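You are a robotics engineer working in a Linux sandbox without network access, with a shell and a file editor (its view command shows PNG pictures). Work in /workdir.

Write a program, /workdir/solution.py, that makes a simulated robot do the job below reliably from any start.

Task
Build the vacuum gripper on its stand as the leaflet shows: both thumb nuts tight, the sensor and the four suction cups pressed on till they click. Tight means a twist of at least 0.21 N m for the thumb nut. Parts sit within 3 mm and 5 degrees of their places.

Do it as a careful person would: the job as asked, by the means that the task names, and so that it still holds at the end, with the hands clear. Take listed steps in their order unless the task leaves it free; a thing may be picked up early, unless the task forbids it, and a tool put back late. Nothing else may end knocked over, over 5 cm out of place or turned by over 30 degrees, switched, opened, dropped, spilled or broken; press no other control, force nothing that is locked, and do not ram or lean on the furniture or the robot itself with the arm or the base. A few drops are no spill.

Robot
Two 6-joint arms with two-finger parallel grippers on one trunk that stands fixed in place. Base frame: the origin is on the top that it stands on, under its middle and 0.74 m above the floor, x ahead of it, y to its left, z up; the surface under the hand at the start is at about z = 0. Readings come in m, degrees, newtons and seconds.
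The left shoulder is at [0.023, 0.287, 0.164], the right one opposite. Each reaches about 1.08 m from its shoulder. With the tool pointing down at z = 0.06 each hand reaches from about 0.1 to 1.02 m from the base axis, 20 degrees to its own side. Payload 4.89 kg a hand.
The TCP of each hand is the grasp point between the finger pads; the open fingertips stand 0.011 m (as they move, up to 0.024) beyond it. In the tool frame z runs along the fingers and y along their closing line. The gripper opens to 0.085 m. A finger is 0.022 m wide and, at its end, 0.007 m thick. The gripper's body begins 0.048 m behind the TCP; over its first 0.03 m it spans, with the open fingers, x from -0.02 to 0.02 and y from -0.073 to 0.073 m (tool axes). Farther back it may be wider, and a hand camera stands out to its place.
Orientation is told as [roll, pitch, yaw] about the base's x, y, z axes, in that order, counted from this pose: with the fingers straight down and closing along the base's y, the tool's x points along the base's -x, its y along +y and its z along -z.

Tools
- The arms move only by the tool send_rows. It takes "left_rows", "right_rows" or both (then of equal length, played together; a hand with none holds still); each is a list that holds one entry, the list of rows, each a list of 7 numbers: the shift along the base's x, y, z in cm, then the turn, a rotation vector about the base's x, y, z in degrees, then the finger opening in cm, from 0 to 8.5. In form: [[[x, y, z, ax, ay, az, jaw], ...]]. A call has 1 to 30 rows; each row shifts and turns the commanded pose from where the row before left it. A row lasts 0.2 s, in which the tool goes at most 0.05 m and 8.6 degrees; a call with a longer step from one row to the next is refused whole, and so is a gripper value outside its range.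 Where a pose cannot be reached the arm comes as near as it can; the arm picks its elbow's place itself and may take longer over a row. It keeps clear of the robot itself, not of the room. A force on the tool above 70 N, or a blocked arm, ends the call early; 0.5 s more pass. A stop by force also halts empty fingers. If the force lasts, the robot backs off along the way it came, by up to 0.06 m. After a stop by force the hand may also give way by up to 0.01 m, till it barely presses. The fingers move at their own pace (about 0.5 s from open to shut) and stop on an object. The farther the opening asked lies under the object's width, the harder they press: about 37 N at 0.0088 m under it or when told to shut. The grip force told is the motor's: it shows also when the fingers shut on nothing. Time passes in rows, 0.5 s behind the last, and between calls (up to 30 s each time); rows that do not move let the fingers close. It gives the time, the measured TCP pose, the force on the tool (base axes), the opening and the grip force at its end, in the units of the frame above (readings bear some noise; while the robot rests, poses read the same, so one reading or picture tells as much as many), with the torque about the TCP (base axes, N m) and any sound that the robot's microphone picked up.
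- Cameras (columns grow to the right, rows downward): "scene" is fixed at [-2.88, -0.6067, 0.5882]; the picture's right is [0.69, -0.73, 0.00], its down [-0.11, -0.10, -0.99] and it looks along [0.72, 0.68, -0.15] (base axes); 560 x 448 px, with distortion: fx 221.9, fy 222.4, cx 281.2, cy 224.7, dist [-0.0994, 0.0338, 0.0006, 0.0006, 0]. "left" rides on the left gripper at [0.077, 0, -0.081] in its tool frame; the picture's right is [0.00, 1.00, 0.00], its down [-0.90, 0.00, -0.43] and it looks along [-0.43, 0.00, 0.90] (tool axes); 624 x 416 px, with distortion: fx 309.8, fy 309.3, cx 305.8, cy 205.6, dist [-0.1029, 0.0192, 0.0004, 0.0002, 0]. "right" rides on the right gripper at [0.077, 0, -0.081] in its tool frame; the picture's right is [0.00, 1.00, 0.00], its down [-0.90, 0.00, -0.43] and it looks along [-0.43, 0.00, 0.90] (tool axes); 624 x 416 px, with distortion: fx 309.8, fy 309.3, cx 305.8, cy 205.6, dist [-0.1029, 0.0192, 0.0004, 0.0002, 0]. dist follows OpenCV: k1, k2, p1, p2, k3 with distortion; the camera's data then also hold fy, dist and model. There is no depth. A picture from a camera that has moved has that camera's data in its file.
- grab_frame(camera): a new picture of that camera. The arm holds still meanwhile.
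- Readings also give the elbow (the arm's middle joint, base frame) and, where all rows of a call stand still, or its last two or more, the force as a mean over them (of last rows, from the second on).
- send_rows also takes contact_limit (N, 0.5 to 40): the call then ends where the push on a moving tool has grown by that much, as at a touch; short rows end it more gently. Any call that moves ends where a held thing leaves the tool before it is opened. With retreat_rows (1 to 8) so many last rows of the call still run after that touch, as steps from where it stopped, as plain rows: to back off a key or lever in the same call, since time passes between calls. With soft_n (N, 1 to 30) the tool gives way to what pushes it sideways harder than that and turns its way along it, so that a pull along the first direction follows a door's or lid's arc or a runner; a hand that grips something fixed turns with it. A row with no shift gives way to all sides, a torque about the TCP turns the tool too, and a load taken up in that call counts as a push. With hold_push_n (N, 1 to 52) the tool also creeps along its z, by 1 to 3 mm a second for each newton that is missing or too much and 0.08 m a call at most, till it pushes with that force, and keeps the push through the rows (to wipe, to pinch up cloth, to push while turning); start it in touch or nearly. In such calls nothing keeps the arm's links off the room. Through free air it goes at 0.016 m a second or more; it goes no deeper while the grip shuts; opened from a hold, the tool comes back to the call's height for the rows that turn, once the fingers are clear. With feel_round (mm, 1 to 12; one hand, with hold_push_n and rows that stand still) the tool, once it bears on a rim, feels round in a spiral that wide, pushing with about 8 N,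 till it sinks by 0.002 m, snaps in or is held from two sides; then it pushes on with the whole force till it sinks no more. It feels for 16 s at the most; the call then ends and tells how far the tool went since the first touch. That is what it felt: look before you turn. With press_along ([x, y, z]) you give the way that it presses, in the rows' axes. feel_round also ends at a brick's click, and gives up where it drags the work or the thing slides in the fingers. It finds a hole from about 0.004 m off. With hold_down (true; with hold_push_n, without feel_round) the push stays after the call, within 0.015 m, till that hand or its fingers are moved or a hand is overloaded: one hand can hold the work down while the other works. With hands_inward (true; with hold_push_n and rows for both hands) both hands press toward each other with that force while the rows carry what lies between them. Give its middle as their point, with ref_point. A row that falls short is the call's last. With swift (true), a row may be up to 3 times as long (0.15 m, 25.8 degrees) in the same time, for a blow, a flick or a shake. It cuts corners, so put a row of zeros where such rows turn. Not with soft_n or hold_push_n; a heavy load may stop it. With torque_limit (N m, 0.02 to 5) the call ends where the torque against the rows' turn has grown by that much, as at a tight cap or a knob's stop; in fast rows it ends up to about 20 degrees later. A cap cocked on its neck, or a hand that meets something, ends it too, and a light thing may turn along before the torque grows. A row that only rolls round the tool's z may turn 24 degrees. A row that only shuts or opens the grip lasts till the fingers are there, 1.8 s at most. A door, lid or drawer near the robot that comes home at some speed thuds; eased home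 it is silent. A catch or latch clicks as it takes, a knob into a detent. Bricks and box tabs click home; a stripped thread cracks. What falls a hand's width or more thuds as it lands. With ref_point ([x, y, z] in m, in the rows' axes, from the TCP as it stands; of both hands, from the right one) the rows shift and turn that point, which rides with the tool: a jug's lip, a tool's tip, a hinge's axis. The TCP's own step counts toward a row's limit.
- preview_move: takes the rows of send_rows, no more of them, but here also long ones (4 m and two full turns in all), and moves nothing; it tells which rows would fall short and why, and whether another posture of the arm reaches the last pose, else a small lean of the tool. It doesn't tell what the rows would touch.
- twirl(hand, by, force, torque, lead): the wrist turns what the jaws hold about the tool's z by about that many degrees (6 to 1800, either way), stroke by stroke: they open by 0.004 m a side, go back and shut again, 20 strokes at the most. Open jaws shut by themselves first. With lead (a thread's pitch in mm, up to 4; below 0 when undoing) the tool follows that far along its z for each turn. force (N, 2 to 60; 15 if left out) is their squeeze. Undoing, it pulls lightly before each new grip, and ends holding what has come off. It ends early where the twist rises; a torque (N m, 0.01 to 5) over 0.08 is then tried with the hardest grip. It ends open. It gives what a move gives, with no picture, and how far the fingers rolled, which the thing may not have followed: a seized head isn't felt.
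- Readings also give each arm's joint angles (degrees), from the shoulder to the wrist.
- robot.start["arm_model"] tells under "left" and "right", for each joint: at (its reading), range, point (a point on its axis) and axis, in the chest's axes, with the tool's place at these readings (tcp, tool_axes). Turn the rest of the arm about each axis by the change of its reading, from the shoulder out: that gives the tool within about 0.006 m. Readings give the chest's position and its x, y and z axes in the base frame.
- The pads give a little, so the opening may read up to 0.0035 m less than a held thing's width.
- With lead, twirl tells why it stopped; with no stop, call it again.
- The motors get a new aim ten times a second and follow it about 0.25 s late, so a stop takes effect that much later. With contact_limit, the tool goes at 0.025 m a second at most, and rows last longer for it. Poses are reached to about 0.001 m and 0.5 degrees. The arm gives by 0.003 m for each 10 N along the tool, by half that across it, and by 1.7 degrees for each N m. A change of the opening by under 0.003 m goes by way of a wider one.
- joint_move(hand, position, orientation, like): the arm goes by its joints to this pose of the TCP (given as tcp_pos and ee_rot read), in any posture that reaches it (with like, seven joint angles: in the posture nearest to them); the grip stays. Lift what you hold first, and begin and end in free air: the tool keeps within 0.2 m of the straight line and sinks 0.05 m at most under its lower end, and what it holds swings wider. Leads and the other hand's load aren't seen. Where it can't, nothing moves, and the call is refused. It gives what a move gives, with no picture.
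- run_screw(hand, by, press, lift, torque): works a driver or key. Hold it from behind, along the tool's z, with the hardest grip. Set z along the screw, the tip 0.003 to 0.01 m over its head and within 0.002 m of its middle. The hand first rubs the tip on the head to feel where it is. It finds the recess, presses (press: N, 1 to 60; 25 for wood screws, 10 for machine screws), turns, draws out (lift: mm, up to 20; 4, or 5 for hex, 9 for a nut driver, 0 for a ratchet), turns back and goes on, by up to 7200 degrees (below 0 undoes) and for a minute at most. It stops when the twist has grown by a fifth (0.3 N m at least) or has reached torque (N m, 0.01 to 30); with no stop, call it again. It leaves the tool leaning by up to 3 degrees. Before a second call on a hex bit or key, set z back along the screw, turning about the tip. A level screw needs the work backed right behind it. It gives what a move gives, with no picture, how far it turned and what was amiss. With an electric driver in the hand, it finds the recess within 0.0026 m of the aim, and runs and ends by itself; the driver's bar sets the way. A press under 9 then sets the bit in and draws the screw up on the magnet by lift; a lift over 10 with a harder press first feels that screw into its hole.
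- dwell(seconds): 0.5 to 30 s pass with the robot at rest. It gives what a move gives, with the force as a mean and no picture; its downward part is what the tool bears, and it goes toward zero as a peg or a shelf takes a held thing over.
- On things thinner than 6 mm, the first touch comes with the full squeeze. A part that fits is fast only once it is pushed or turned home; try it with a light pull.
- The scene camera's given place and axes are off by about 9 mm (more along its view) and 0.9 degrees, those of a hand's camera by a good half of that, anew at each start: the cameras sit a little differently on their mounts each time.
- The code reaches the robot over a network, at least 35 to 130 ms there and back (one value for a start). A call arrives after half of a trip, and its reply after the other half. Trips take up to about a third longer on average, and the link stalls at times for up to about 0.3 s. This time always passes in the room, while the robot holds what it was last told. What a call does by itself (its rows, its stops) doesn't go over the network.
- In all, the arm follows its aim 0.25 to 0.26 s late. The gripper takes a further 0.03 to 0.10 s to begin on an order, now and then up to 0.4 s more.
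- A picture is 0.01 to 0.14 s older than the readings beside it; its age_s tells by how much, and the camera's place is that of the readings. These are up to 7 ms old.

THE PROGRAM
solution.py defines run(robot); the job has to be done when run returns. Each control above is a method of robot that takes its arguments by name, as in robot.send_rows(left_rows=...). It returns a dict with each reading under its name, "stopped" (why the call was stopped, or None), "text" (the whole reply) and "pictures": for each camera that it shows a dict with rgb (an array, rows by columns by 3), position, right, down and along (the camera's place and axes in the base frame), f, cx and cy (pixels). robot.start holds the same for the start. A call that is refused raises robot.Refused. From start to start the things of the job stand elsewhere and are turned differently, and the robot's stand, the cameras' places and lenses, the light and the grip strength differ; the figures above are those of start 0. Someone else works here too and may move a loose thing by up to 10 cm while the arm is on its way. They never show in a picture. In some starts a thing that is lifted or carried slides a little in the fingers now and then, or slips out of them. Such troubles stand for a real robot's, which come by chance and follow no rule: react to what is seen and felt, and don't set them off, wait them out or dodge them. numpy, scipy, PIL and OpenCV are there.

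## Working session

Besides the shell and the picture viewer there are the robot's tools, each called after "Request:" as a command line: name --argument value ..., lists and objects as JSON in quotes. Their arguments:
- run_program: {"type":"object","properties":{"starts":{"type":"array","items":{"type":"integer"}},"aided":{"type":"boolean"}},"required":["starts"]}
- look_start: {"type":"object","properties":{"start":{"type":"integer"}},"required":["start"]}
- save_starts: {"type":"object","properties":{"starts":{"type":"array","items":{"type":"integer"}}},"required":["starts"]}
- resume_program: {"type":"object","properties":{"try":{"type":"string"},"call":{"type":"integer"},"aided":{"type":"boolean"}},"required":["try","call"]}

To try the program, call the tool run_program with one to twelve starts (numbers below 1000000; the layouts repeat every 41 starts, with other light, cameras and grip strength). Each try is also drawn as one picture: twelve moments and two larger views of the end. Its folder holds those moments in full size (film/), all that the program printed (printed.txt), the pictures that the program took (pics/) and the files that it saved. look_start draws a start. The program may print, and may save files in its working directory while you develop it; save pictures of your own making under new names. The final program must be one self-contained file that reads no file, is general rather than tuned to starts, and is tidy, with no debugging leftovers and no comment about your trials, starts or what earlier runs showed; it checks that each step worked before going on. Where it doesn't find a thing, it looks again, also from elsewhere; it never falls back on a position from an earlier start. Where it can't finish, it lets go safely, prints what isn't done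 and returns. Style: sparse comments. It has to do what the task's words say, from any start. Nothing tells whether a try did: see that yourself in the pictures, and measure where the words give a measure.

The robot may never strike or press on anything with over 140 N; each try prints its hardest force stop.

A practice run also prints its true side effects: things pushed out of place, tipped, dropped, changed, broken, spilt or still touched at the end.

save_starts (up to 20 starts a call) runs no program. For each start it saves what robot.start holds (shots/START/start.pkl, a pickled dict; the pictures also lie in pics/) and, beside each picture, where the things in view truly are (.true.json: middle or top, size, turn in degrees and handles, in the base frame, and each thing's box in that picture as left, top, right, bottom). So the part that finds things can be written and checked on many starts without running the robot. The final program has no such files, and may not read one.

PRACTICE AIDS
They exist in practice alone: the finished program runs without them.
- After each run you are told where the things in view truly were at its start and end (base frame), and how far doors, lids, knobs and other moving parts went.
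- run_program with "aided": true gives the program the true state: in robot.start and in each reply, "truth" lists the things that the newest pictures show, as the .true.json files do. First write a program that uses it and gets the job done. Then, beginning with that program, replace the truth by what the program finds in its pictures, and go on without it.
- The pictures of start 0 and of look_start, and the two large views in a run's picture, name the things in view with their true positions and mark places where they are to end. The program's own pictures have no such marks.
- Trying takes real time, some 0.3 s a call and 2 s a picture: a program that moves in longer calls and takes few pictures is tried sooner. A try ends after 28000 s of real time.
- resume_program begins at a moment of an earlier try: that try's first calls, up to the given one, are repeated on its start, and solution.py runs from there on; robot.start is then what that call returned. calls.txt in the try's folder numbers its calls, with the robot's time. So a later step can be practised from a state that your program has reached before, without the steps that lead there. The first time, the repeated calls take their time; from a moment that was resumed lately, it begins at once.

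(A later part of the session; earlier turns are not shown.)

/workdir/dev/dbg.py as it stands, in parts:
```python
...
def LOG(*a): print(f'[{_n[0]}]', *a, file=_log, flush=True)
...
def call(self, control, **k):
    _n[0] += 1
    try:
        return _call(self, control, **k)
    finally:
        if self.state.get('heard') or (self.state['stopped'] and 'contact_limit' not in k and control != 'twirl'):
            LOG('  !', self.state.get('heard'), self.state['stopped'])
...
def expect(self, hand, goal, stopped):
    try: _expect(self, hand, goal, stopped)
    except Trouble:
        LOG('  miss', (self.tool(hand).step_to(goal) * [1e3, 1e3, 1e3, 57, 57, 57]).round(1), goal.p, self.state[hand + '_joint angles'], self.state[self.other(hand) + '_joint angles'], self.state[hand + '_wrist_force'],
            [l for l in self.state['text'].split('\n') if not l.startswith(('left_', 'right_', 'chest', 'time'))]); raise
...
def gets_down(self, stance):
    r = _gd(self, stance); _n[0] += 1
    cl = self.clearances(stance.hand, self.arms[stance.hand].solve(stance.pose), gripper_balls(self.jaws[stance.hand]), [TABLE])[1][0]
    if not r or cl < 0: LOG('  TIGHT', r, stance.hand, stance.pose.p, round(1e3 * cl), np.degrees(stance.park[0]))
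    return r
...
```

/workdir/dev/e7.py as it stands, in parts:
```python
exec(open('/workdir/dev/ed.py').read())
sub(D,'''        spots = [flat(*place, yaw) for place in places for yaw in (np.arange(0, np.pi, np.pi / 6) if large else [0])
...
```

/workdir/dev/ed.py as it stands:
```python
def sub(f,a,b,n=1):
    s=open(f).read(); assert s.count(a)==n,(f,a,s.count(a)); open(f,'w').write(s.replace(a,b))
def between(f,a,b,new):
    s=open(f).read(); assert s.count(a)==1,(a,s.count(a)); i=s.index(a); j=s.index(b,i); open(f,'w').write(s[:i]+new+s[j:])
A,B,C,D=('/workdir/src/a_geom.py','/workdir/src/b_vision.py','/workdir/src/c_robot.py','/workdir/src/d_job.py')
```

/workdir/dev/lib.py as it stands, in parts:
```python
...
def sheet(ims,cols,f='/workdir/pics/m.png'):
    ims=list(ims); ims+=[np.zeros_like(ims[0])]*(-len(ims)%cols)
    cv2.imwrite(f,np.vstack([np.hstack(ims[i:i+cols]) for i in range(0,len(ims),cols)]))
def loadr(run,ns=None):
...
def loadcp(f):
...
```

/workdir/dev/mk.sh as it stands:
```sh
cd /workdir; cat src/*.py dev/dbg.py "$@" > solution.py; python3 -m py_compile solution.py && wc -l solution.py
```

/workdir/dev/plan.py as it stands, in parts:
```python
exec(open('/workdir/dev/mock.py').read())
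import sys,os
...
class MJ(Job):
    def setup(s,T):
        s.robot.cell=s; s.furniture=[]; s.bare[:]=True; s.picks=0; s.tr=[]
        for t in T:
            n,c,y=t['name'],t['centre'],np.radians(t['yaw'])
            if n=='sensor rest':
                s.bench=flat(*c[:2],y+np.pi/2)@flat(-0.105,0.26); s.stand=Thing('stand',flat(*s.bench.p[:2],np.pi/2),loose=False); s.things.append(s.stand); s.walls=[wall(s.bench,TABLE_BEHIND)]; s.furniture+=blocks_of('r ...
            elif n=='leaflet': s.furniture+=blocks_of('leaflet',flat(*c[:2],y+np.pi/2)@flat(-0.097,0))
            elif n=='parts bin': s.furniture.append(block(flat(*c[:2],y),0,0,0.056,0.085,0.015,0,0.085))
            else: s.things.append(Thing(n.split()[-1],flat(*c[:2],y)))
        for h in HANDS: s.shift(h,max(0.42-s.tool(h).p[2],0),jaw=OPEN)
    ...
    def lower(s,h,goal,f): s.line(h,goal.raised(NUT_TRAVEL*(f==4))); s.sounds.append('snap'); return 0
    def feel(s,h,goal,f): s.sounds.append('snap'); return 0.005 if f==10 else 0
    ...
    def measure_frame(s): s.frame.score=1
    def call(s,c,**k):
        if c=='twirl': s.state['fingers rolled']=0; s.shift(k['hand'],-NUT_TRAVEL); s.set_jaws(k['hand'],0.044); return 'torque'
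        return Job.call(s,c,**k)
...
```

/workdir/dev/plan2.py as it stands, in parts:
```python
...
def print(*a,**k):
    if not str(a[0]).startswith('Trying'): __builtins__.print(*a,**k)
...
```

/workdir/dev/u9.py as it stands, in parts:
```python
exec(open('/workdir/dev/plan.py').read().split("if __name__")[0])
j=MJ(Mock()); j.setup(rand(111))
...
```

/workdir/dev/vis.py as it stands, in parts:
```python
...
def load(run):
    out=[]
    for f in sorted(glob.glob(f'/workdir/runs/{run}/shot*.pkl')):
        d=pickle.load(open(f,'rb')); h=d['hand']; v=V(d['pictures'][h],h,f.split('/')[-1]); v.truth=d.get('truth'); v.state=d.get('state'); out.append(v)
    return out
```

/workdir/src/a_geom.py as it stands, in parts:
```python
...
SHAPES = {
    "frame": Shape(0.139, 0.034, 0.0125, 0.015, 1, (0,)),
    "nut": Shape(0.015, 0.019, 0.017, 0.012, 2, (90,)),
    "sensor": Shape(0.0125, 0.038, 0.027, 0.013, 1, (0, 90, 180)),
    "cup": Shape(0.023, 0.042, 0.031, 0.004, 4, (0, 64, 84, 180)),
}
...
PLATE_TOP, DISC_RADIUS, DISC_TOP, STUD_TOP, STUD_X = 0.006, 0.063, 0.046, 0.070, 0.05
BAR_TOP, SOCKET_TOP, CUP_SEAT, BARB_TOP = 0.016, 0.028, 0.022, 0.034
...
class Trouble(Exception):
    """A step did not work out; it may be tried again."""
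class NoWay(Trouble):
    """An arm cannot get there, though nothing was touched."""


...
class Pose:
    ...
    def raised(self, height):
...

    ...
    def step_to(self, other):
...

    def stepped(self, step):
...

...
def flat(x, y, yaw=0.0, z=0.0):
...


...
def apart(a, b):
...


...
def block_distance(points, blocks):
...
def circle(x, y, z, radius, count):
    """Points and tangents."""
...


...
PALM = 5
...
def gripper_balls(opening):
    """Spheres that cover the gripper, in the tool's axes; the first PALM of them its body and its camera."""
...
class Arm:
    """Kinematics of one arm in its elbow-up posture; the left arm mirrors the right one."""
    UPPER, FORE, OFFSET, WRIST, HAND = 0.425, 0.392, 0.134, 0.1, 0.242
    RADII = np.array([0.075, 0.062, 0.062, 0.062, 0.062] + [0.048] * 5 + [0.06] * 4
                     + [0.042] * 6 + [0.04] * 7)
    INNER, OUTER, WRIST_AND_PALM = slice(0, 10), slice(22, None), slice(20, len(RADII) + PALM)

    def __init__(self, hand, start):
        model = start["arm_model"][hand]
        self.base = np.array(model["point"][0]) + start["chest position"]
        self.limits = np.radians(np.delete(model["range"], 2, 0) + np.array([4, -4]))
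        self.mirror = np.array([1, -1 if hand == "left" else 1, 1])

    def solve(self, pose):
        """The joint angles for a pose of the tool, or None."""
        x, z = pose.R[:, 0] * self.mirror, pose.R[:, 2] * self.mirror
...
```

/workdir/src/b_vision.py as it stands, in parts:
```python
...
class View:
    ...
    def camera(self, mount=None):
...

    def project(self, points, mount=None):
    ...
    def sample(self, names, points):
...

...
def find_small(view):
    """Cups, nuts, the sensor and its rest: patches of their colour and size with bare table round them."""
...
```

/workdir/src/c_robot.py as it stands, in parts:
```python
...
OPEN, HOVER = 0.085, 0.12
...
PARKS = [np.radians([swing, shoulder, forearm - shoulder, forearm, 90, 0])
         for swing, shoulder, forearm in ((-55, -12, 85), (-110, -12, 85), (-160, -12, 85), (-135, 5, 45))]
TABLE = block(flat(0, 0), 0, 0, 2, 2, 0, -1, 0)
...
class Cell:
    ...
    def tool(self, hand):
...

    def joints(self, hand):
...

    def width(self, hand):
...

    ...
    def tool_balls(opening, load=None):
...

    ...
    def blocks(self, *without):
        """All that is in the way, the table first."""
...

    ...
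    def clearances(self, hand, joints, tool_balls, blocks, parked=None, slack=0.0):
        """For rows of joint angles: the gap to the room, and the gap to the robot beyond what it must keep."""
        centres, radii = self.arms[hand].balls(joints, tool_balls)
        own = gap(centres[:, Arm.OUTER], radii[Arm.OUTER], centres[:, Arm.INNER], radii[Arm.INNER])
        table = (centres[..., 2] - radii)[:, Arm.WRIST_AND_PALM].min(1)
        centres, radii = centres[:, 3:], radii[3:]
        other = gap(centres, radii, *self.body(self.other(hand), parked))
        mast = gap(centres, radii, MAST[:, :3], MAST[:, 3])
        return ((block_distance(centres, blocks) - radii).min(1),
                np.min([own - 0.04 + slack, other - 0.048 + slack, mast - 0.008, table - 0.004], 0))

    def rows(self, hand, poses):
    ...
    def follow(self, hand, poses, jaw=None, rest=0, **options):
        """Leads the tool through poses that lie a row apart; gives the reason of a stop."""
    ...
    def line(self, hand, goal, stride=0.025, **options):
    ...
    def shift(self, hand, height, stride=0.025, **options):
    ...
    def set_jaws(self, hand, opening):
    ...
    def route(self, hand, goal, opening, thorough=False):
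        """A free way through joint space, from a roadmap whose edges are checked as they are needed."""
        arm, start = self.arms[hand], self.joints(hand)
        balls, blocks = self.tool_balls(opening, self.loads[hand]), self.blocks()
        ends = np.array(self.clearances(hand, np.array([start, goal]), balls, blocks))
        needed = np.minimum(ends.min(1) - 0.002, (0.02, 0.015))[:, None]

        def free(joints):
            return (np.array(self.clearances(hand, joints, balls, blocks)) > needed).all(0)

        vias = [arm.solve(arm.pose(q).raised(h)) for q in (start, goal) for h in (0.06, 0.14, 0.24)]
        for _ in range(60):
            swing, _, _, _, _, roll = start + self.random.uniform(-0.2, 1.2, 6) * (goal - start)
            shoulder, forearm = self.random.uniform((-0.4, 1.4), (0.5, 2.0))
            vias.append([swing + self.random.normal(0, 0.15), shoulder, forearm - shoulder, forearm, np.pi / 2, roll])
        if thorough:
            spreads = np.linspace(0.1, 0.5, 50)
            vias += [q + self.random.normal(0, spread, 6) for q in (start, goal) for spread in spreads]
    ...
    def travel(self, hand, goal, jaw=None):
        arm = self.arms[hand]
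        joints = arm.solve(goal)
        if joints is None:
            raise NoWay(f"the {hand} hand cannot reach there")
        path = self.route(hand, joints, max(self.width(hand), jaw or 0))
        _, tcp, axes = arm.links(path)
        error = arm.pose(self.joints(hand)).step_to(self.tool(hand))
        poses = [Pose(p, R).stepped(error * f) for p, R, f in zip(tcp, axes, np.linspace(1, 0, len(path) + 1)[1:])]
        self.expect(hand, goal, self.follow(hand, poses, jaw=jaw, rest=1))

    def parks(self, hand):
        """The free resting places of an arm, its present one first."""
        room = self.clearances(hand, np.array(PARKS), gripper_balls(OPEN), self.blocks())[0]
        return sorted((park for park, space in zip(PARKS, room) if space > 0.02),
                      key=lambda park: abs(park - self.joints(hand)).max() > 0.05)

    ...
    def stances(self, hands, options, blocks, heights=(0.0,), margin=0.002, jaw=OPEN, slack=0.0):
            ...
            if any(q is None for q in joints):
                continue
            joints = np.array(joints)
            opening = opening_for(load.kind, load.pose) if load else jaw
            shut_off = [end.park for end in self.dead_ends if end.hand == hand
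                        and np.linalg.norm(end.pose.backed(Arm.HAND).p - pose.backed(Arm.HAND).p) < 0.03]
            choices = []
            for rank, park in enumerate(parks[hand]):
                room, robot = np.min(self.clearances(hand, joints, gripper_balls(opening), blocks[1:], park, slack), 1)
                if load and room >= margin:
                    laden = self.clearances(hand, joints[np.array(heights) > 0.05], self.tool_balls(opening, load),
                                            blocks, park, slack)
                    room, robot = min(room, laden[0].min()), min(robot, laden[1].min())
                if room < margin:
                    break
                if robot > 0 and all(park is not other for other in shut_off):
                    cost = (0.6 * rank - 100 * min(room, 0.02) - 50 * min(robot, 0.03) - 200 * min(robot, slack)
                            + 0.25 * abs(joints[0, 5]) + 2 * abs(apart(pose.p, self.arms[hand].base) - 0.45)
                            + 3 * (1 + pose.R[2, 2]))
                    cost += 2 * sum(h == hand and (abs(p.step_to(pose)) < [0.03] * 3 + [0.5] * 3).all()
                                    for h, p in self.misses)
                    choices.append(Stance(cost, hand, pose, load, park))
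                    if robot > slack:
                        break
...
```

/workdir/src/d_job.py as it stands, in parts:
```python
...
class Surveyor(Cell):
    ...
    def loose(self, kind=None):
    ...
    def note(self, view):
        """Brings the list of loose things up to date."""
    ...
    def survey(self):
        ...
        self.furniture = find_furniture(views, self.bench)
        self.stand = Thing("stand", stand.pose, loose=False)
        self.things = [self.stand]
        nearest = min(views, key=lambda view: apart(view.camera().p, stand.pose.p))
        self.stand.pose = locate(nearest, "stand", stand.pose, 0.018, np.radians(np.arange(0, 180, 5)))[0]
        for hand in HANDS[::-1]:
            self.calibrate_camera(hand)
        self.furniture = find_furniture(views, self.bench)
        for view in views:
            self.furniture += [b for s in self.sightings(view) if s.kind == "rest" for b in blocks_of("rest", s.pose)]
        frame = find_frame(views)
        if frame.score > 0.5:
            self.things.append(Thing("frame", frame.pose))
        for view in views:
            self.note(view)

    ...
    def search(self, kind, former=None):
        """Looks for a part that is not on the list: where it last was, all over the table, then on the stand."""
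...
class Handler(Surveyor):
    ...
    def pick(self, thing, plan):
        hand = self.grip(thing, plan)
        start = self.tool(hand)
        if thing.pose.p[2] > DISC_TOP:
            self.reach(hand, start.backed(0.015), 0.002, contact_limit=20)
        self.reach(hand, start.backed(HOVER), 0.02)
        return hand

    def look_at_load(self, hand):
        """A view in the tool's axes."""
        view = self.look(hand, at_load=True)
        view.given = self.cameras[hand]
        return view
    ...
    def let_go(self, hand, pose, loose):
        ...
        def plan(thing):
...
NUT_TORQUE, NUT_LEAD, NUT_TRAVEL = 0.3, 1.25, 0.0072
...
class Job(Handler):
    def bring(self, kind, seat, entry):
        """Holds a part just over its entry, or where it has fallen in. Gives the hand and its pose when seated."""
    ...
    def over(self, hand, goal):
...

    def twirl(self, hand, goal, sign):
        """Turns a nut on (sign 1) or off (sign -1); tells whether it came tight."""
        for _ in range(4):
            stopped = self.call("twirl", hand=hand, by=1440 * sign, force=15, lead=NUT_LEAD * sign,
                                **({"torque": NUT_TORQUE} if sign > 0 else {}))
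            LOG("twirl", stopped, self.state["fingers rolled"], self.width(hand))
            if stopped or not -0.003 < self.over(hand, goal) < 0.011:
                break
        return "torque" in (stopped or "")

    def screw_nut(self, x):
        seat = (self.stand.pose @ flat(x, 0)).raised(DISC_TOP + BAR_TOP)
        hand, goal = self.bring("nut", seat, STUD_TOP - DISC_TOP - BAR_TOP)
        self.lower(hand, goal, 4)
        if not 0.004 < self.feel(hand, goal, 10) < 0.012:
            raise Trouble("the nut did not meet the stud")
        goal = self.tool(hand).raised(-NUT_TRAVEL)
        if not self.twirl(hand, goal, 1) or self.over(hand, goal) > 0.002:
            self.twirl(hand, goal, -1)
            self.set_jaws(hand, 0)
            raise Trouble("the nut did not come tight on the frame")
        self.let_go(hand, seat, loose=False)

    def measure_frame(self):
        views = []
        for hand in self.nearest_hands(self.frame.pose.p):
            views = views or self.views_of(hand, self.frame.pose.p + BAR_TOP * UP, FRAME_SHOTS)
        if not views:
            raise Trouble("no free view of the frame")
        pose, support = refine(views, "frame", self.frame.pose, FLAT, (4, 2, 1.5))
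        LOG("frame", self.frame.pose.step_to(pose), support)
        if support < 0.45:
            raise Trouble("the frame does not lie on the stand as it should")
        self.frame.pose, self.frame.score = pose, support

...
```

```bash
cd /workdir; python3 - <<'E'
exec(open('dev/ed.py').read())
sub(A,'''    INNER, OUTER, WRIST_AND_PALM = slice(0, 10), slice(22, None), slice(20, len(RADII) + PALM)
''','''    INNER, OUTER, WRIST_AND_PALM = slice(0, 10), slice(22, None), slice(20, len(RADII) + PALM)
    BULGE = 0.025  # the shoulder's housing meets things this far outside its two spheres
''')
sub(C,'''        """For rows of joint angles: the gap to the room, and the gap to the robot beyond what it must keep."""
''','''        """For rows of joint angles: the gaps of the shoulder and the limb to the room, and the spare gap to the robot."""
''')
sub(C,'''        return ((block_distance(centres, blocks) - radii).min(1),
                np.min([own - 0.04 + slack, other - 0.048 + slack, mast - 0.008, table - 0.004], 0))
''','''        room = block_distance(centres, blocks) - radii
        return np.array([room[:, :2].min(1) - Arm.BULGE, room[:, 2:].min(1),
                         np.min([own - 0.04 + slack, other - 0.048 + slack, mast - 0.008, table - 0.004], 0)])
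''')
sub(C,'''        ends = np.array(self.clearances(hand, np.array([start, goal]), balls, blocks))
        needed = np.minimum(ends.min(1) - 0.002, (0.02, 0.015))[:, None]

        def free(joints):
            return (np.array(self.clearances(hand, joints, balls, blocks)) > needed).all(0)
''','''        ends = self.clearances(hand, np.array([start, goal]), balls, blocks).min(1)
        needed = np.minimum(ends - (0.0005, 0.002, 0.002), (0.002, 0.02, 0.015))[:, None]

        def free(joints):
            return (self.clearances(hand, joints, balls, blocks) > needed).all(0)
''')
sub(C,'''        error = arm.pose(self.joints(hand)).step_to(self.tool(hand))
        poses = [Pose(p, R).stepped(error * f) for p, R, f in zip(tcp, axes, np.linspace(1, 0, len(path) + 1)[1:])]
        self.expect(hand, goal, self.follow(hand, poses, jaw=jaw, rest=1))
''','''        start = self.tool(hand)
        error = arm.pose(self.joints(hand)).step_to(start)
        poses = [Pose(p, R).stepped(error * f) for p, R, f in zip(tcp, axes, np.linspace(1, 0, len(path) + 1)[1:])]
        if self.follow(hand, poses, jaw=jaw, rest=1):
            passed = np.linalg.norm(path - self.joints(hand), axis=1).argmin()
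            for pose in ([start] + poses)[passed::-1][:3]:
                self.line(hand, pose)
            raise NoWay(f"the {hand} arm was held up")
        self.expect(hand, goal, None)
''')
sub(C,'''        room = self.clearances(hand, np.array(PARKS), gripper_balls(OPEN), self.blocks())[0]
        return sorted((park for park, space in zip(PARKS, room) if space > 0.02),
''','''        shoulder, room, _ = self.clearances(hand, np.array(PARKS), gripper_balls(OPEN), self.blocks())
        return sorted(compress(PARKS, (shoulder > 0.002) & (room > 0.02)),
''')
sub(C,'''                room, robot = np.min(self.clearances(hand, joints, gripper_balls(opening), blocks[1:], park, slack), 1)
                if load and room >= margin:
                    laden = self.clearances(hand, joints[np.array(heights) > 0.05], self.tool_balls(opening, load),
                                            blocks, park, slack)
                    room, robot = min(room, laden[0].min()), min(robot, laden[1].min())
                if room < margin:
                    break
''','''                gaps = self.clearances(hand, joints, gripper_balls(opening), blocks[1:], park, slack)
                if load and gaps[1].min() >= margin:
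                    lifted = joints[np.array(heights) > 0.05]
                    gaps = np.c_[gaps, self.clearances(hand, lifted, self.tool_balls(opening, load), blocks, park, slack)]
                shoulder, room, robot = gaps.min(1)
                if shoulder < 0.002 or room < margin:
                    break
''')
sub(A,'"""An arm cannot get there, though nothing was touched."""','"""An arm cannot get there, though all is as it was."""')
between(D,'    def twirl(self, hand, goal, sign):','    def measure_frame(self):','''    def twirl(self, hand, goal, sign):
        """Turns a nut on (sign 1) or off (sign -1); tells whether it came tight at the foot of the stud."""
        travel = 0
        for _ in range(4):
            stopped = self.call("twirl", hand=hand, by=1440 * sign, force=15, lead=NUT_LEAD * sign,
                                **({"torque": NUT_TORQUE} if sign > 0 else {}))
            LOG("twirl", stopped, self.state["fingers rolled"], self.width(hand))
            travel += self.state["fingers rolled"] / 360 * NUT_LEAD / 1000
            if stopped or not -0.003 < self.over(hand, goal) < 0.011:
                break
        creep = 0.0045 if travel > 0.93 * NUT_TRAVEL else 0.002  # the fingers may wander up the nut
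        return "torque" in (stopped or "") and self.over(hand, goal) < creep

    def screw_nut(self, x):
        seat = (self.stand.pose @ flat(x, 0)).raised(DISC_TOP + BAR_TOP)
        hand, goal = self.bring("nut", seat, STUD_TOP - DISC_TOP - BAR_TOP)
        self.lower(hand, goal, 4)
        if not 0.004 < self.feel(hand, goal, 10) < 0.012:
            raise Trouble("the nut did not meet the stud")
        goal = self.tool(hand).raised(-NUT_TRAVEL)
        if not self.twirl(hand, goal, 1):
            self.twirl(hand, goal, -1)
            self.set_jaws(hand, 0)
            raise Trouble("the nut did not come tight on the frame")
        self.let_go(hand, seat, loose=False)

''')
sub('dev/dbg.py','[TABLE])[1][0]','[TABLE])[2][0]')
s=open('dev/mock.py').read().replace(')[1][0]',')[2][0]'); open('dev/mock.py','w').write(s)
sub('dev/plan.py',"s.state['fingers rolled']=0; s.shift(k['hand'],-NUT_TRAVEL); s.set_jaws(k['hand'],0.044); return","s.shift(k['hand'],-NUT_TRAVEL); s.set_jaws(k['hand'],0.044); s.state['fingers rolled']=0; return")
E
grep -rn "fingers rolled" runs/038_start26/*.txt | head -3; python3 - <<'E'
import pickle
d=pickle.load(open('/workdir/runs/038_start26/v180.pkl','rb')); print(list(d['state'].keys()))
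E
cat dev/mock.py; sh dev/mk.sh; (V=1 timeout 280 python3 dev/plan.py 30 > /tmp/a.txt 2>&1 &  timeout 280 python3 dev/plan.py 24 26 0 1 2 3 > /tmp/b.txt 2>&1; wait); cat /tmp/a.txt /tmp/b.txt
```

```text
['stopped', 'text', 'time_s', 'left_tcp_pos', 'left_ee_rot', 'left_wrist_force', 'left_mean force', 'left_moment', 'left_gripper_width', 'left_finger_force', 'left_joint angles', 'left_elbow', 'right_tcp_pos', 'right_ee_rot', 'right_wrist_force', 'right_mean force', 'right_moment', 'right_gripper_width', 'right_finger_force', 'right_joint angles', 'right_elbow', "left joints allow a turn about the tool's z of", 'chest position', 'chest axes']
import pickle,glob,json,time
exec(''.join(open(f).read() for f in sorted(glob.glob('/workdir/src/*.py'))))
np.set_printoptions(precision=3,suppress=True,linewidth=200)
class Mock:
    class Refused(Exception): pass
    def __init__(s,n=0):
        s.start=pickle.load(open(f'/workdir/shots/{n}/start.pkl','rb')); s.st={k:v for k,v in s.start.items() if k!='pictures'}; s.st['stopped']=None
        s.arms={h:Arm(h,s.start) for h in HANDS}; s.rows=0; s.calls=0; s.hold={h:0 for h in HANDS}
    def send_rows(s,**k):
        s.st=dict(s.st); s.calls+=1
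        for h in HANDS:
            if h+'_rows' not in k: continue
            P=Pose(s.st[h+'_tcp_pos'],Rotation.from_euler('xyz',s.st[h+'_ee_rot'],degrees=True).as_matrix()@tool_rotation(0))
            for r in k[h+'_rows'][0]:
                assert np.linalg.norm(r[:3])<=5 and np.linalg.norm(r[3:6])<=8.6,r
                P=P.stepped(np.r_[np.array(r[:3])/100,np.radians(r[3:6])]); s.rows+=1
            lim=s.arms[h].limits; s.arms[h].limits=lim+np.radians([-4,4]); q=s.arms[h].solve(P); s.arms[h].limits=lim; assert q is not None
            s.st[h+'_tcp_pos']=P.p.tolist(); s.st[h+'_ee_rot']=Rotation.from_matrix(P.R@tool_rotation(0)).as_euler('xyz',degrees=True).tolist()
            s.st[h+'_joint angles']=np.insert(np.degrees(q),2,0).tolist(); s.st[h+'_gripper_width']=max(r[6]/100,s.hold[h])
        return s.st
    def preview_move(s,**k):
        (n,(rows,)),=k.items(); h=n[:-5]; c=s.cell; P=c.tool(h)
        for r in rows: P=P.stepped(np.r_[np.array(r[:3])/100,np.radians(r[3:6])])
        cl=c.clearances(h,s.arms[h].solve(P),gripper_balls(r[6]/100),[TABLE],slack=SLACK)[2][0]
        s.previews=getattr(s,'previews',0)+(cl<SLACK-0.002)
        return {'text':'short' if cl<np.random.uniform(0,0.01) and cl<c.clearances(h,s.arms[h].solve(P),gripper_balls(r[6]/100),[TABLE],slack=1)[2][0] else 'ok'}
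1900 solution.py
Trying again: the place of the frame is out of reach.
30 FAIL the frame [('frame', [0.299, -0.522]), ('nut', [0.132, -0.139]), ('nut', [0.042, 0.084]), ('sensor', [0.22, 0.154]), ('cup', [0.407, 0.105]), ('cup', [0.359, -0.108]), ('cup', [0.177, -0.015]), ('cup', [0.052, -0.191])] picks 0 tight 0 rows 147 cpu 12 ['left 1 views', 'right 5 views', 'the place of the frame is out of reach']
24 ok picks 8 tight 2 rows 1008 cpu 22 []
26 ok picks 10 tight 1 rows 1171 cpu 37 []
0 ok picks 11 tight 1 rows 1289 cpu 23 []
1 ok picks 11 tight 0 rows 1181 cpu 19 []
2 ok picks 9 tight 0 rows 1148 cpu 13 []
3 ok picks 11 tight 1 rows 1220 cpu 25 []
```

```bash
cd /workdir; cat > dev/t30.py <<'E'
exec(open('/workdir/dev/lib.py').read())
d=loadcp('/workdir/runs/038_start71/cp168.pkl')
print(np.array(d['furniture']).round(3)[-12:], len(d['furniture']))
seen=set()
for f in glob.glob('/workdir/runs/038_start71/v*.pkl')+glob.glob('/workdir/runs/038_start24/v0[0-4]*.pkl'):
    for t in pickle.load(open(f,'rb'))['truth'] or []:
        if 'bin' in t['name'] or 'leaf' in t['name'] or 'rest' in t['name']:
            k=str({k:v for k,v in t.items() if k not in('box','boxes')})
            if k not in seen: seen.add(k); print(f[14:25],k[:230])
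E
python3 dev/t30.py; grep -n "def find_furniture" -A32 src/b_vision.py
```

```text
[[-0.149 -0.302  3.142  0.092  0.215  0.012  0.     0.056]
 [-0.159 -0.302  3.142  0.083  0.215  0.012  0.     0.089]
 [-0.168 -0.302  3.142  0.074  0.215  0.012  0.     0.122]
 [-0.178 -0.302  3.142  0.064  0.215  0.012  0.     0.155]
 [-0.187 -0.302  3.142  0.055  0.215  0.012  0.     0.188]
 [-0.196 -0.302  3.142  0.046  0.215  0.012  0.     0.222]
 [-0.206 -0.302  3.142  0.036  0.215  0.012  0.     0.255]
 [-0.215 -0.302  3.142  0.027  0.215  0.012  0.     0.288]
 [-0.176  0.888  1.571  0.058  0.092  0.015  0.     0.085]
 [-0.178  0.33   1.571  0.132  0.094  0.015  0.     0.085]
 [ 0.1    0.058  0.     0.     0.     0.029  0.     0.013]] 11
038_start71 {'name': 'sensor rest', 'centre': [0.1, 0.06, 0.007], 'size': [0.052, 0.052, 0.013], 'yaw': 90.0, 'tilt': 0, 'foot_top_z': [0.0, 0.013]}
038_start71 {'name': 'parts bin', 'centre': [-0.175, 0.26, 0.038], 'size': [0.112, 0.17, 0.075], 'yaw': 88.0, 'tilt': 0, 'foot_top_z': [0.0, 0.075]}
038_start71 {'name': 'parts bin', 'centre': [-0.175, 0.4, 0.038], 'size': [0.112, 0.17, 0.075], 'yaw': 93.0, 'tilt': 0, 'foot_top_z': [0.0, 0.075]}
038_start71 {'name': 'leaflet', 'centre': [-0.141, -0.301, 0.133], 'size': [0.42, 0.193, 0.265], 'yaw': 90.0, 'tilt': 0, 'foot_top_z': [0.0, 0.265]}
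038_start24 {'name': 'sensor rest', 'centre': [0.4, -0.16, 0.007], 'size': [0.052, 0.052, 0.013], 'yaw': -90.0, 'tilt': 0, 'foot_top_z': [0.0, 0.013]}
038_start24 {'name': 'leaflet', 'centre': [0.647, 0.02, 0.133], 'size': [0.42, 0.193, 0.265], 'yaw': -96.0, 'tilt': 0, 'foot_top_z': [0.0, 0.265]}
465:def find_furniture(views, bench):
466-    """Blocks for the leaflet, wider where its ends are in doubt, and for the red bins."""
467-    leaflet = find_leaflet(views, bench)
468-    blocks = [b for y in ([0] if leaflet.score > 0.68 else [-0.13, 0.13])
469-              for b in blocks_of("leaflet", leaflet.pose @ flat(0, y))]
470-    red = sum(view.from_above(["red"], 0.07)[0] * view.from_above(["red"], 0.01)[0] for view in views) > 0.5
471-    red = cv2.morphologyEx(red.astype(np.uint8), cv2.MORPH_CLOSE, np.ones((15, 15), np.uint8))
472-    for contour in cv2.findContours(red, cv2.RETR_EXTERNAL, cv2.CHAIN_APPROX_SIMPLE)[0]:
473-        if cv2.contourArea(contour) * CELL ** 2 > 0.001:
474-            cells = GRID[contour[:, 0, 1], contour[:, 0, 0]].astype(np.float32)
475-            middle, size, angle = cv2.minAreaRect(cells)
476-            blocks.append(block(flat(*middle, np.radians(angle)), 0, 0, size[0] / 2, size[1] / 2, 0.015, 0, 0.085))
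477-    return blocks
478-
479-
```

```bash
cd /workdir; python3 - <<'E'
exec(open('dev/ed.py').read())
sub(A,'BULGE = 0.025','BULGE = 0.024')
sub(B,'size[1] / 2, 0.015, 0, 0.085))','size[1] / 2, 0.015, 0, 0.075))')
sub('dev/plan.py','0.015,0,0.085)','0.015,0,0.075)')
E
sh dev/mk.sh; (V=1 timeout 500 python3 dev/plan.py 30 101 103 105 107 109 111 113 115 > /tmp/a.txt 2>&1 &  timeout 500 python3 dev/plan.py 4 5 6 7 8 9 10 11 12 20 21 22 23 25 27 28 29 31 > /tmp/b.txt 2>&1; wait); head -14 /tmp/a.txt; grep -v "pick [lr]" /tmp/a.txt | cut -c1-330; cat /tmp/b.txt
```

```text
1900 solution.py
  pick left nut [ 0.132 -0.139] 88 lean 0 park -135.0
  pick right frame [ 0.299 -0.522] -106 lean 0 park -55.0
  pick left frame [ 0.352 -0.406] 60 lean 0 park -55.0
  pick left nut [0.288 0.01 ] 60 lean 0 park -110.0
  pick left nut [0.042 0.084] -91 lean 33 park -110.0
  pick left nut [0.192 0.074] 168 lean 0 park -110.0
  pick left sensor [0.22  0.154] -179 lean 0 park -110.0
  pick left cup [ 0.177 -0.015] -34 lean 0 park -110.0
  pick left cup [0.407 0.105] 31 lean 0 park -110.0
  pick left cup [ 0.359 -0.108] -25 lean 0 park -110.0
  pick left cup [ 0.052 -0.191] 140 lean 0 park -135.0
30 ok picks 11 tight 2 rows 1110 cpu 21 ['right 5 views']
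  stand [ 0.205 -0.15 ] rev   pick left cup [0.124 0.002] 97 lean 33 park -135.0
  pick right frame [ 0.293 -0.501] 173 lean 20 park -55.0
30 ok picks 11 tight 2 rows 1110 cpu 21 ['right 5 views']
101 ok picks 13 tight 1 rows 1264 cpu 25 []
103 ok picks 10 tight 1 rows 1015 cpu 14 []
105 ok picks 12 tight 2 rows 1197 cpu 19 []
107 ok picks 12 tight 1 rows 1400 cpu 27 []
109 ok picks 11 tight 3 rows 1123 cpu 14 []
111 ok picks 9 tight 2 rows 1044 cpu 20 []
4 ok picks 11 tight 1 rows 1283 cpu 20 []
5 ok picks 8 tight 0 rows 957 cpu 11 []
6 ok picks 10 tight 1 rows 1135 cpu 16 []
7 ok picks 10 tight 0 rows 1095 cpu 15 []
8 ok picks 10 tight 0 rows 1059 cpu 19 []
9 ok picks 8 tight 0 rows 1112 cpu 10 []
10 ok picks 10 tight 0 rows 1139 cpu 16 []
11 ok picks 9 tight 0 rows 1079 cpu 14 []
12 ok picks 10 tight 3 rows 1282 cpu 23 []
20 ok picks 9 tight 0 rows 986 cpu 11 []
21 ok picks 10 tight 2 rows 1110 cpu 19 []
22 ok picks 11 tight 0 rows 1238 cpu 17 []
23 ok picks 10 tight 0 rows 1133 cpu 15 []
25 ok picks 8 tight 1 rows 783 cpu 10 []
27 ok picks 8 tight 0 rows 939 cpu 9 []
28 ok picks 9 tight 1 rows 1146 cpu 12 []
29 ok picks 10 tight 0 rows 1078 cpu 15 []
31 ok picks 8 tight 0 rows 1018 cpu 12 []
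```

```bash
cd /workdir; for f in runs/0[23]*/log.txt; do grep -h "STEP the frame" $f | head -1 | python3 -c "
import sys,re
l=sys.stdin.read()
if l:
    k=''.join(sorted(re.findall(r\"'(\w)'\",l)))
    if k!='ccccfnns': print('$f',k)
"; done; ls runs/0[23]*/log.txt | wc -l; cat > dev/t32.py <<'E'
exec(open('/workdir/dev/lib.py').read())
vs=loadr('038_start71',range(76)); ims=[]
for v in vs:
    p=np.array([[0.132,-0.139,0.015]]); px=v.project(p)
    px=np.array(px[0] if isinstance(px,tuple) else px).ravel()
    f=[(s.kind,s.pose.p[:2].round(3).tolist(),round(s.score,2)) for s in find_small(v) if apart(s.pose.p,p[0])<0.03]
    print(v.n,v.hand,v.camera().p.round(2),px.round(),f)
    if 0<px[0]<624 and 0<px[1]<416:
        im=cv2.getRectSubPix(v.rgb[...,::-1].astype(np.uint8),(100,100),(float(px[0]),float(px[1]))); im=cv2.resize(im,None,fx=2,fy=2); cv2.putText(im,str(v.n),(5,20),0,0.6,(0,255,255),2); ims.append(im)
sheet(ims,6)
E
python3 dev/t32.py; grep -n "def find_small" -A48 src/b_vision.py
```

```text
runs/021_start1/log.txt ccccfnnns
runs/021_start3/log.txt ccccfnnns
runs/022_start5/log.txt cfn
runs/022_start6/log.txt cccnns
runs/022_start7/log.txt ccn
runs/022_start9/log.txt cccs
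runs/027_start1/log.txt ccccfnnns
runs/028_start10/log.txt ccccfnnns
runs/028_start12/log.txt ccccfnnns
runs/029_start12/log.txt ccccfnnns
runs/030_start12/log.txt ccccfnnns
runs/038_start30/log.txt ccccfns
runs/038_start71/log.txt ccccfns
70
6 left [0.36 0.42 0.52] [-2. 67.] []
9 left [0.24 0.14 0.52] [138. 128.] []
12 left [0.36 0.1  0.52] [164.  54.] []
16 right [ 0.36 -0.16  0.52] [318.  54.] []
19 right [ 0.22 -0.16  0.53] [318. 139.] []
22 right [ 0.36 -0.5   0.52] [518.  59.] []
25 right [ 0.21 -0.68  0.53] [603. 277.] []
28 right [ 0.26 -0.14  0.53] [307. 257.] []
32 left [0.26 0.14 0.53] [146. 255.] []
35 left [0.21 0.68 0.53] [-127.  274.] []
39 right [ 0.29 -0.3   0.32] [529. 156.] []
42 right [ 0.23 -0.07  0.32] [226.  89.] []
45 right [ 0.23 -0.18  0.39] [381. 159.] []
48 right [ 0.28 -0.13  0.29] [401. 168.] []
51 right [ 0.29 -0.3   0.33] [432. 117.] []
54 right [ 0.36 -0.25  0.38] [491. 167.] []
59 left [ 0.23 -0.18  0.29] [206. 189.] []
63 left [ 0.07 -0.22  0.32] [377.  96.] []
66 left [ 0.17 -0.14  0.24] [259.  24.] []
69 left [ 0.32 -0.14  0.32] [138.  82.] []
72 left [ 0.17 -0.22  0.28] [408. 115.] []
75 left [ 0.24 -0.21  0.39] [341. 100.] []
386:def find_small(view):
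387-    """Cups, nuts, the sensor and its rest: patches of their colour and size with bare table round them."""
388-    found = []
389-    eye = view.camera().p
390-    for kind, colour, z, radius in (("cup", "green", 0.028, 0.023), ("sensor", "blue", 0.027, 0.0125),
391-                                    ("nut", "grey", 0.014, 0.015), ("rest", "grey", 0.008, 0.026)):
392-        mask = cv2.morphologyEx(view.colours[colour].astype(np.uint8), cv2.MORPH_CLOSE, np.ones((3, 3), np.uint8))
393-        for contour in cv2.findContours(mask, cv2.RETR_EXTERNAL, cv2.CHAIN_APPROX_SIMPLE)[0]:
394-            cv2.fillPoly(mask, [cv2.convexHull(contour) if kind == "sensor" else contour], 1)
395-        depth = cv2.GaussianBlur(cv2.distanceTransform(mask, cv2.DIST_L2, cv2.DIST_MASK_PRECISE), (0, 0), 0.7)
396-        for row, column in np.argwhere((depth > 3) & (depth == maximum_filter(depth, 11))):
397-            point = view.onto(column, row, z)
398-            steep = apart(point, eye) / eye[2]
399-            size = (depth[row, column] + 0.3) * view.camera().inverse()(point)[2] / view.focal[0] / radius
400-            if steep > 1.3 or not 0.7 < size < 1.35:
401-                continue
402-            inner, near, far = (circle(*point, r, 48)[0] for r in (0.7 * radius, radius + 0.004, radius + 0.02))
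403-            if kind != "sensor" and view.sample([colour], inner)[0].mean() < 0.7:
404-                continue
405-            table, clear, same = (m.mean() for m in view.sample(["table", "clear", colour], far))
406-            bare = table / max(clear, 0.6)
407-            inside = (abs(view.project(far) / view.middle - 1) < 1).all()
408-            if inside and bare > 0.45 and same < 0.2 and view.sample(["clear"], near)[0].mean() > 0.8:
409-                found.append(Seen(kind, flat(*point[:2]), bare - 0.4 * steep))
410-    return found
411-
412-
413-def blend(views, names, z):
414-    """Maps of how often a cell shows each colour, among the views that see it."""
415-    *sums, count = sum(np.array(view.from_above(list(names) + ["clear"], z)) for view in views)
416-    return [total / np.maximum(count, 1) for total in sums]
417-
418-
419-def best_template(kind, layers, extent, yaws, valid=True):
420-    """The flat pose at which the weighted means of the maps over their regions sum highest."""
421-    best = Seen(kind, None, 0.0)
422-    for yaw in yaws:
423-        score = valid * sum(weight * mean_over(image, kernel(inside, extent, yaw)) for image, inside, weight in layers)
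424-        cell = np.unravel_index(score.argmax(), score.shape)
425-        if score[cell] > best.score:
426-            best = Seen(kind, flat(*GRID[cell], yaw), float(score[cell]))
427-    return best
428-
429-
430-def find_frame(views):
431-    def bars(x, y, margin=0.0):
432-        return np.any([(abs(x - c) < hx + margin) & (abs(y) < hy + margin) for c, hx, hy in FRAME_BARS], 0)
433-
434-    orange, = blend(views, ["orange"], 0.012)
```

View /workdir/pics/m.png

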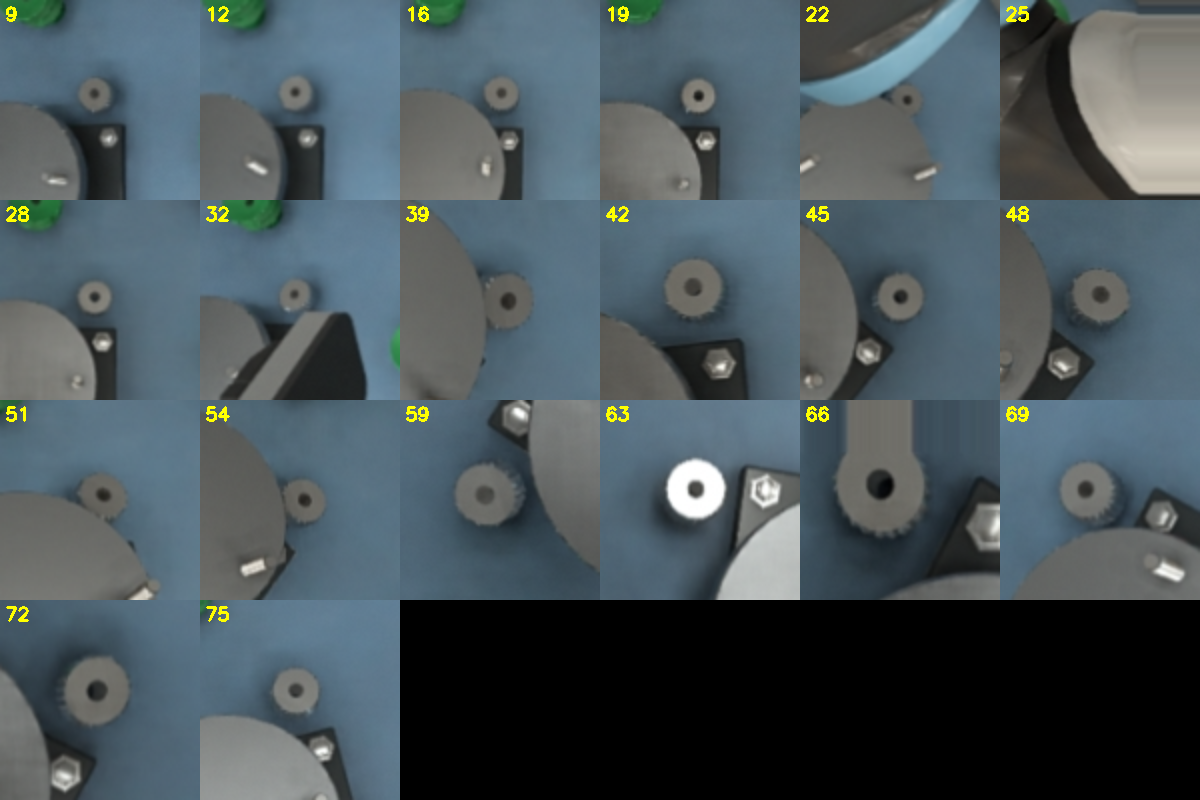

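```bash
cd /workdir; python3 - <<'E'
exec(open('dev/ed.py').read())
sub(B,'''            inner, near, far = (circle(*point, r, 48)[0] for r in (0.7 * radius, radius + 0.004, radius + 0.02))
            if kind != "sensor" and view.sample([colour], inner)[0].mean() < 0.7:
                continue
            table, clear, same = (m.mean() for m in view.sample(["table", "clear", colour], far))
            bare = table / max(clear, 0.6)
            inside = (abs(view.project(far) / view.middle - 1) < 1).all()
            if inside and bare > 0.45 and same < 0.2 and view.sample(["clear"], near)[0].mean() > 0.8:
''','''            inner, near, far = (circle(*point, r, 48)[0] for r in (0.7 * radius, radius + 0.006, radius + 0.02))
            if kind != "sensor" and view.sample([colour], inner)[0].mean() < 0.7:
                continue
            table, clear, same = (m.mean() for m in view.sample(["table", "clear", colour], far))
            bare = table / max(clear, 0.6)
            inside = (abs(view.project(far) / view.middle - 1) < 1).all()
            table, clear = (m.mean() for m in view.sample(["table", "clear"], near))
            if inside and clear > 0.8 and (bare > 0.45 and same < 0.2 or table > 0.8):
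''')
sub(D,'''        for view in views:
            self.note(view)

    def calibrate_camera''','''        for view in views:
            self.note(view)
        for kind, shape in SHAPES.items():
            for _ in range(shape.count - len(self.loose(kind))):
                self.search(kind)

    def calibrate_camera''')
E
cat > dev/t33.py <<'E'
import sys
exec(open('/workdir/dev/lib.py').read())
new=find_small
src=open('/workdir/bak/src_039/b_vision.py').read(); i=src.index('def find_small'); exec(src[i:src.index('def blend')]); old=find_small
for run in sys.argv[1:]:
    for v in loadr(run)[::2]:
        a,b=old(v),new(v)
        for tag,x,y in(('+',b,a),('-',a,b)):
            for s in x:
                if not any(t.kind==s.kind and apart(t.pose.p,s.pose.p)<0.005 for t in y):
                    T=min([(round(apart(t['centre'],s.pose.p),3),t['name'],t['centre'][2]) for t in v.truth or [] if s.kind in t['name']] or [None])
                    if tag=='-' or T is None or T[0]>0.012: print(run,v.n,tag,s.kind,s.pose.p[:2].round(3),round(s.score,2),T)
                    else: print('ok',s.kind,end=' ')
E
ls -d runs/03[0-8]*/ | while read d; do [ -f $d/log.txt ] && echo -n "$(basename $d) "; done; echo; (timeout 500 python3 dev/t33.py 038_start71 038_start26 037_start20 037_start21 037_start22 037_start23 037_start25 > /tmp/a.txt 2>&1 & timeout 500 python3 dev/t33.py 038_start30 038_start24 037_start27 037_start28 037_start29 037_start31 030_start12 > /tmp/b.txt 2>&1; wait); cat /tmp/a.txt /tmp/b.txt | cut -c1-250 | head -50
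```

```text
030_start10 030_start11 030_start12 030_start9 031_start10 031_start11 031_start12 031_start9 032_start11 032_start14 032_start16 032_start9 033_start14 033_start15 033_start18 033_start19 037_start20 037_start21 037_start22 037_start23 037_start24 037_start25 037_start26 037_start27 037_start28 037_start29 037_start30 037_start31 038_start24 038_start26 038_start30 038_start71 
ok nut ok nut ok nut 038_start71 51 - nut [ 0.294 -0.538] 0.32 (0.431, 'thumb nut', 0.01)
ok nut 038_start71 59 - nut [-0.054 -0.258] 0.08 (0.221, 'thumb nut', 0.01)
ok nut 038_start26 19 - cup [ 0.296 -0.325] 0.86 (0.005, 'suction cup', 0.021)
038_start26 44 - nut [ 0.232 -0.234] 0.62 (0.006, 'thumb nut', 0.01)
038_start26 195 - nut [ 0.393 -0.456] 0.89 (0.019, 'thumb nut', 0.096)
ok nut ok nut ok nut 038_start30 51 - cup [ 0.059 -0.195] 0.62 (0.008, 'suction cup', 0.021)
ok nut ok nut 038_start30 140 - cup [ 0.177 -0.024] 0.39 (0.009, 'suction cup', 0.021)
038_start24 25 - cup [ 0.242 -0.082] 0.72 (0.01, 'suction cup', 0.021)
038_start24 147 - cup [0.12  0.009] 0.76 (0.008, 'suction cup', 0.021)
038_start24 260 - rest [0.594 0.217] 0.4 (0.424, 'sensor rest', 0.007)
037_start27 6 - nut [0.521 0.07 ] 0.24 (0.382, 'thumb nut', 0.01)
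037_start27 6 - rest [0.674 0.267] 0.54 None
030_start12 53 - cup [ 0.165 -0.158] 0.53 (0.01, 'suction cup', 0.021)
```

```bash
cd /workdir; python3 - <<'E'
exec(open('dev/ed.py').read())
sub(B,'radius + 0.006, radius + 0.02))','radius + 0.004, radius + 0.02))')
sub(B,'or table > 0.8):','or table > 0.75):')
E
(timeout 500 python3 dev/t33.py 038_start71 038_start26 037_start20 037_start21 037_start22 037_start23 037_start25 031_start9 031_start10 > /tmp/a.txt 2>&1 & timeout 500 python3 dev/t33.py 038_start30 038_start24 037_start27 037_start28 037_start29 037_start31 030_start12 033_start18 033_start19 > /tmp/b.txt 2>&1; wait); cat /tmp/a.txt /tmp/b.txt | cut -c1-250 | head -50; sh dev/mk.sh
```

```text
ok nut ok nut ok nut ok nut ok nut ok nut ok nut ok nut ok nut ok nut ok nut 
1904 solution.py
```

Request:
run_program --starts '[30,71,112,67]' --aided true

```text
start 30: the program ran to its end; ended at 811 s after 326 calls; force stops 0; side effects: none; picture: runs/040_start30/film.png
truly, at the start (base frame, m): gripper frame middle [0.299, -0.522, 0.017], turned -106.0 degrees; thumb nut middle [0.132, -0.139, 0.01], turned 88.0 degrees; thumb nut middle [0.042, 0.084, 0.01], turned -91.0 degrees; carton sensor middle [0.22, 0.154, 0.019], turned -179.0 degrees; suction cup middle [0.407, 0.105, 0.021], turned 31.0 degrees; suction cup middle [0.359, -0.108, 0.021], turned -25.0 degrees; suction cup middle [0.177, -0.015, 0.021], turned -34.0 degrees; suction cup middle [0.052, -0.191, 0.021], turned 140.0 degrees
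truly, at the end (base frame, m): gripper frame middle [0.205, -0.2, 0.063], turned 90.0 degrees; thumb nut middle [0.205, -0.25, 0.071], turned -43.0 degrees; thumb nut middle [0.205, -0.15, 0.071], turned -12.0 degrees; carton sensor middle [0.205, -0.2, 0.081], turned 152.0 degrees; suction cup middle [0.153, -0.095, 0.089], turned 1.0 degrees; suction cup middle [0.257, -0.305, 0.089], turned -41.0 degrees; suction cup middle [0.257, -0.095, 0.089], turned -49.0 degrees; suction cup middle [0.153, -0.305, 0.089], turned 125.0 degrees; leaflet middle [-0.141, -0.301, 0.133], turned 90.0 degrees; sensor rest middle [0.1, 0.06, 0.007], turned 90.0 degrees
The vacuum gripper is built.

start 71: the program ran to its end; ended at 836 s after 329 calls; force stops 0; side effects: none; picture: runs/040_start71/film.png
truly, at the start (base frame, m): gripper frame middle [0.299, -0.522, 0.017], turned -106.0 degrees; thumb nut middle [0.132, -0.139, 0.01], turned 88.0 degrees; thumb nut middle [0.042, 0.084, 0.01], turned -91.0 degrees; carton sensor middle [0.22, 0.154, 0.019], turned -179.0 degrees; suction cup middle [0.407, 0.105, 0.021], turned 31.0 degrees; suction cup middle [0.359, -0.108, 0.021], turned -25.0 degrees; suction cup middle [0.177, -0.015, 0.021], turned -34.0 degrees; suction cup middle [0.052, -0.191, 0.021], turned 140.0 degrees
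truly, at the end (base frame, m): gripper frame middle [0.205, -0.201, 0.063], turned -90.0 degrees; thumb nut middle [0.205, -0.25, 0.071], turned -95.0 degrees; thumb nut middle [0.205, -0.15, 0.071], turned -17.0 degrees; carton sensor middle [0.205, -0.201, 0.081], turned 152.0 degrees; suction cup middle [0.153, -0.096, 0.089], turned 1.0 degrees; suction cup middle [0.257, -0.306, 0.089], turned -40.0 degrees; suction cup middle [0.257, -0.096, 0.089], turned -49.0 degrees; suction cup middle [0.153, -0.306, 0.089], turned 125.0 degrees; leaflet middle [-0.141, -0.301, 0.133], turned 90.0 degrees; sensor rest middle [0.1, 0.06, 0.007], turned 90.0 degrees
The vacuum gripper is built.

start 112: the program ran to its end; ended at 821 s after 318 calls; force stops 0; side effects: none; picture: runs/040_start112/film.png
truly, at the start (base frame, m): gripper frame middle [0.299, -0.522, 0.017], turned -106.0 degrees; thumb nut middle [0.132, -0.139, 0.01], turned 88.0 degrees; thumb nut middle [0.042, 0.084, 0.01], turned -91.0 degrees; carton sensor middle [0.22, 0.154, 0.019], turned -179.0 degrees; suction cup middle [0.407, 0.105, 0.021], turned 31.0 degrees; suction cup middle [0.359, -0.108, 0.021], turned -25.0 degrees; suction cup middle [0.177, -0.015, 0.021], turned -34.0 degrees; suction cup middle [0.052, -0.191, 0.021], turned 140.0 degrees
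truly, at the end (base frame, m): gripper frame middle [0.205, -0.201, 0.063], turned -90.0 degrees; thumb nut middle [0.205, -0.25, 0.071], turned -40.0 degrees; thumb nut middle [0.205, -0.15, 0.071], turned -20.0 degrees; carton sensor middle [0.205, -0.201, 0.081], turned 152.0 degrees; suction cup middle [0.153, -0.096, 0.089], turned 1.0 degrees; suction cup middle [0.257, -0.306, 0.089], turned -41.0 degrees; suction cup middle [0.257, -0.096, 0.089], turned -49.0 degrees; suction cup middle [0.153, -0.306, 0.089], turned 125.0 degrees; leaflet middle [-0.141, -0.301, 0.133], turned 90.0 degrees; sensor rest middle [0.1, 0.06, 0.007], turned 90.0 degrees
The vacuum gripper is built.

start 67: the program ran to its end; ended at 1439 s after 366 calls; force stops 0; side effects: none; picture: runs/040_start67/film.png
truly, at the start (base frame, m): gripper frame middle [0.398, 0.377, 0.017], turned 79.0 degrees; carton sensor middle [0.218, -0.309, 0.019], turned -63.0 degrees; suction cup middle [0.382, -0.1, 0.021], turned 146.0 degrees; suction cup middle [0.42, -0.357, 0.021], turned 161.0 degrees; suction cup middle [0.299, -0.32, 0.021], turned -119.0 degrees; leaflet middle [0.631, 0.004, 0.133], turned -79.0 degrees; parts bin middle [0.675, -0.46, 0.038], turned -92.0 degrees; parts bin middle [0.675, -0.6, 0.038], turned -87.0 degrees; sensor rest middle [0.4, -0.26, 0.007], turned -90.0 degrees
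truly, at the end (base frame, m): gripper frame middle [0.294, 0.001, 0.063], turned -90.0 degrees; thumb nut middle [0.295, 0.05, 0.071], turned 173.0 degrees; thumb nut middle [0.295, -0.05, 0.071], turned 50.0 degrees; carton sensor middle [0.294, 0.001, 0.081], turned -32.0 degrees; suction cup middle [0.346, 0.106, 0.089], turned -57.0 degrees; suction cup middle [0.346, -0.104, 0.089], turned 156.0 degrees; suction cup middle [0.242, -0.104, 0.089], turned -139.0 degrees; suction cup middle [0.242, 0.106, 0.089], turned -44.0 degrees; leaflet middle [0.631, 0.004, 0.133], turned -79.0 degrees; sensor rest middle [0.4, -0.26, 0.007], turned -90.0 degrees
Trying again: the nut did not come tight on the frame.
Trying again: the nut does not lie as it did.
The vacuum gripper is built.
```

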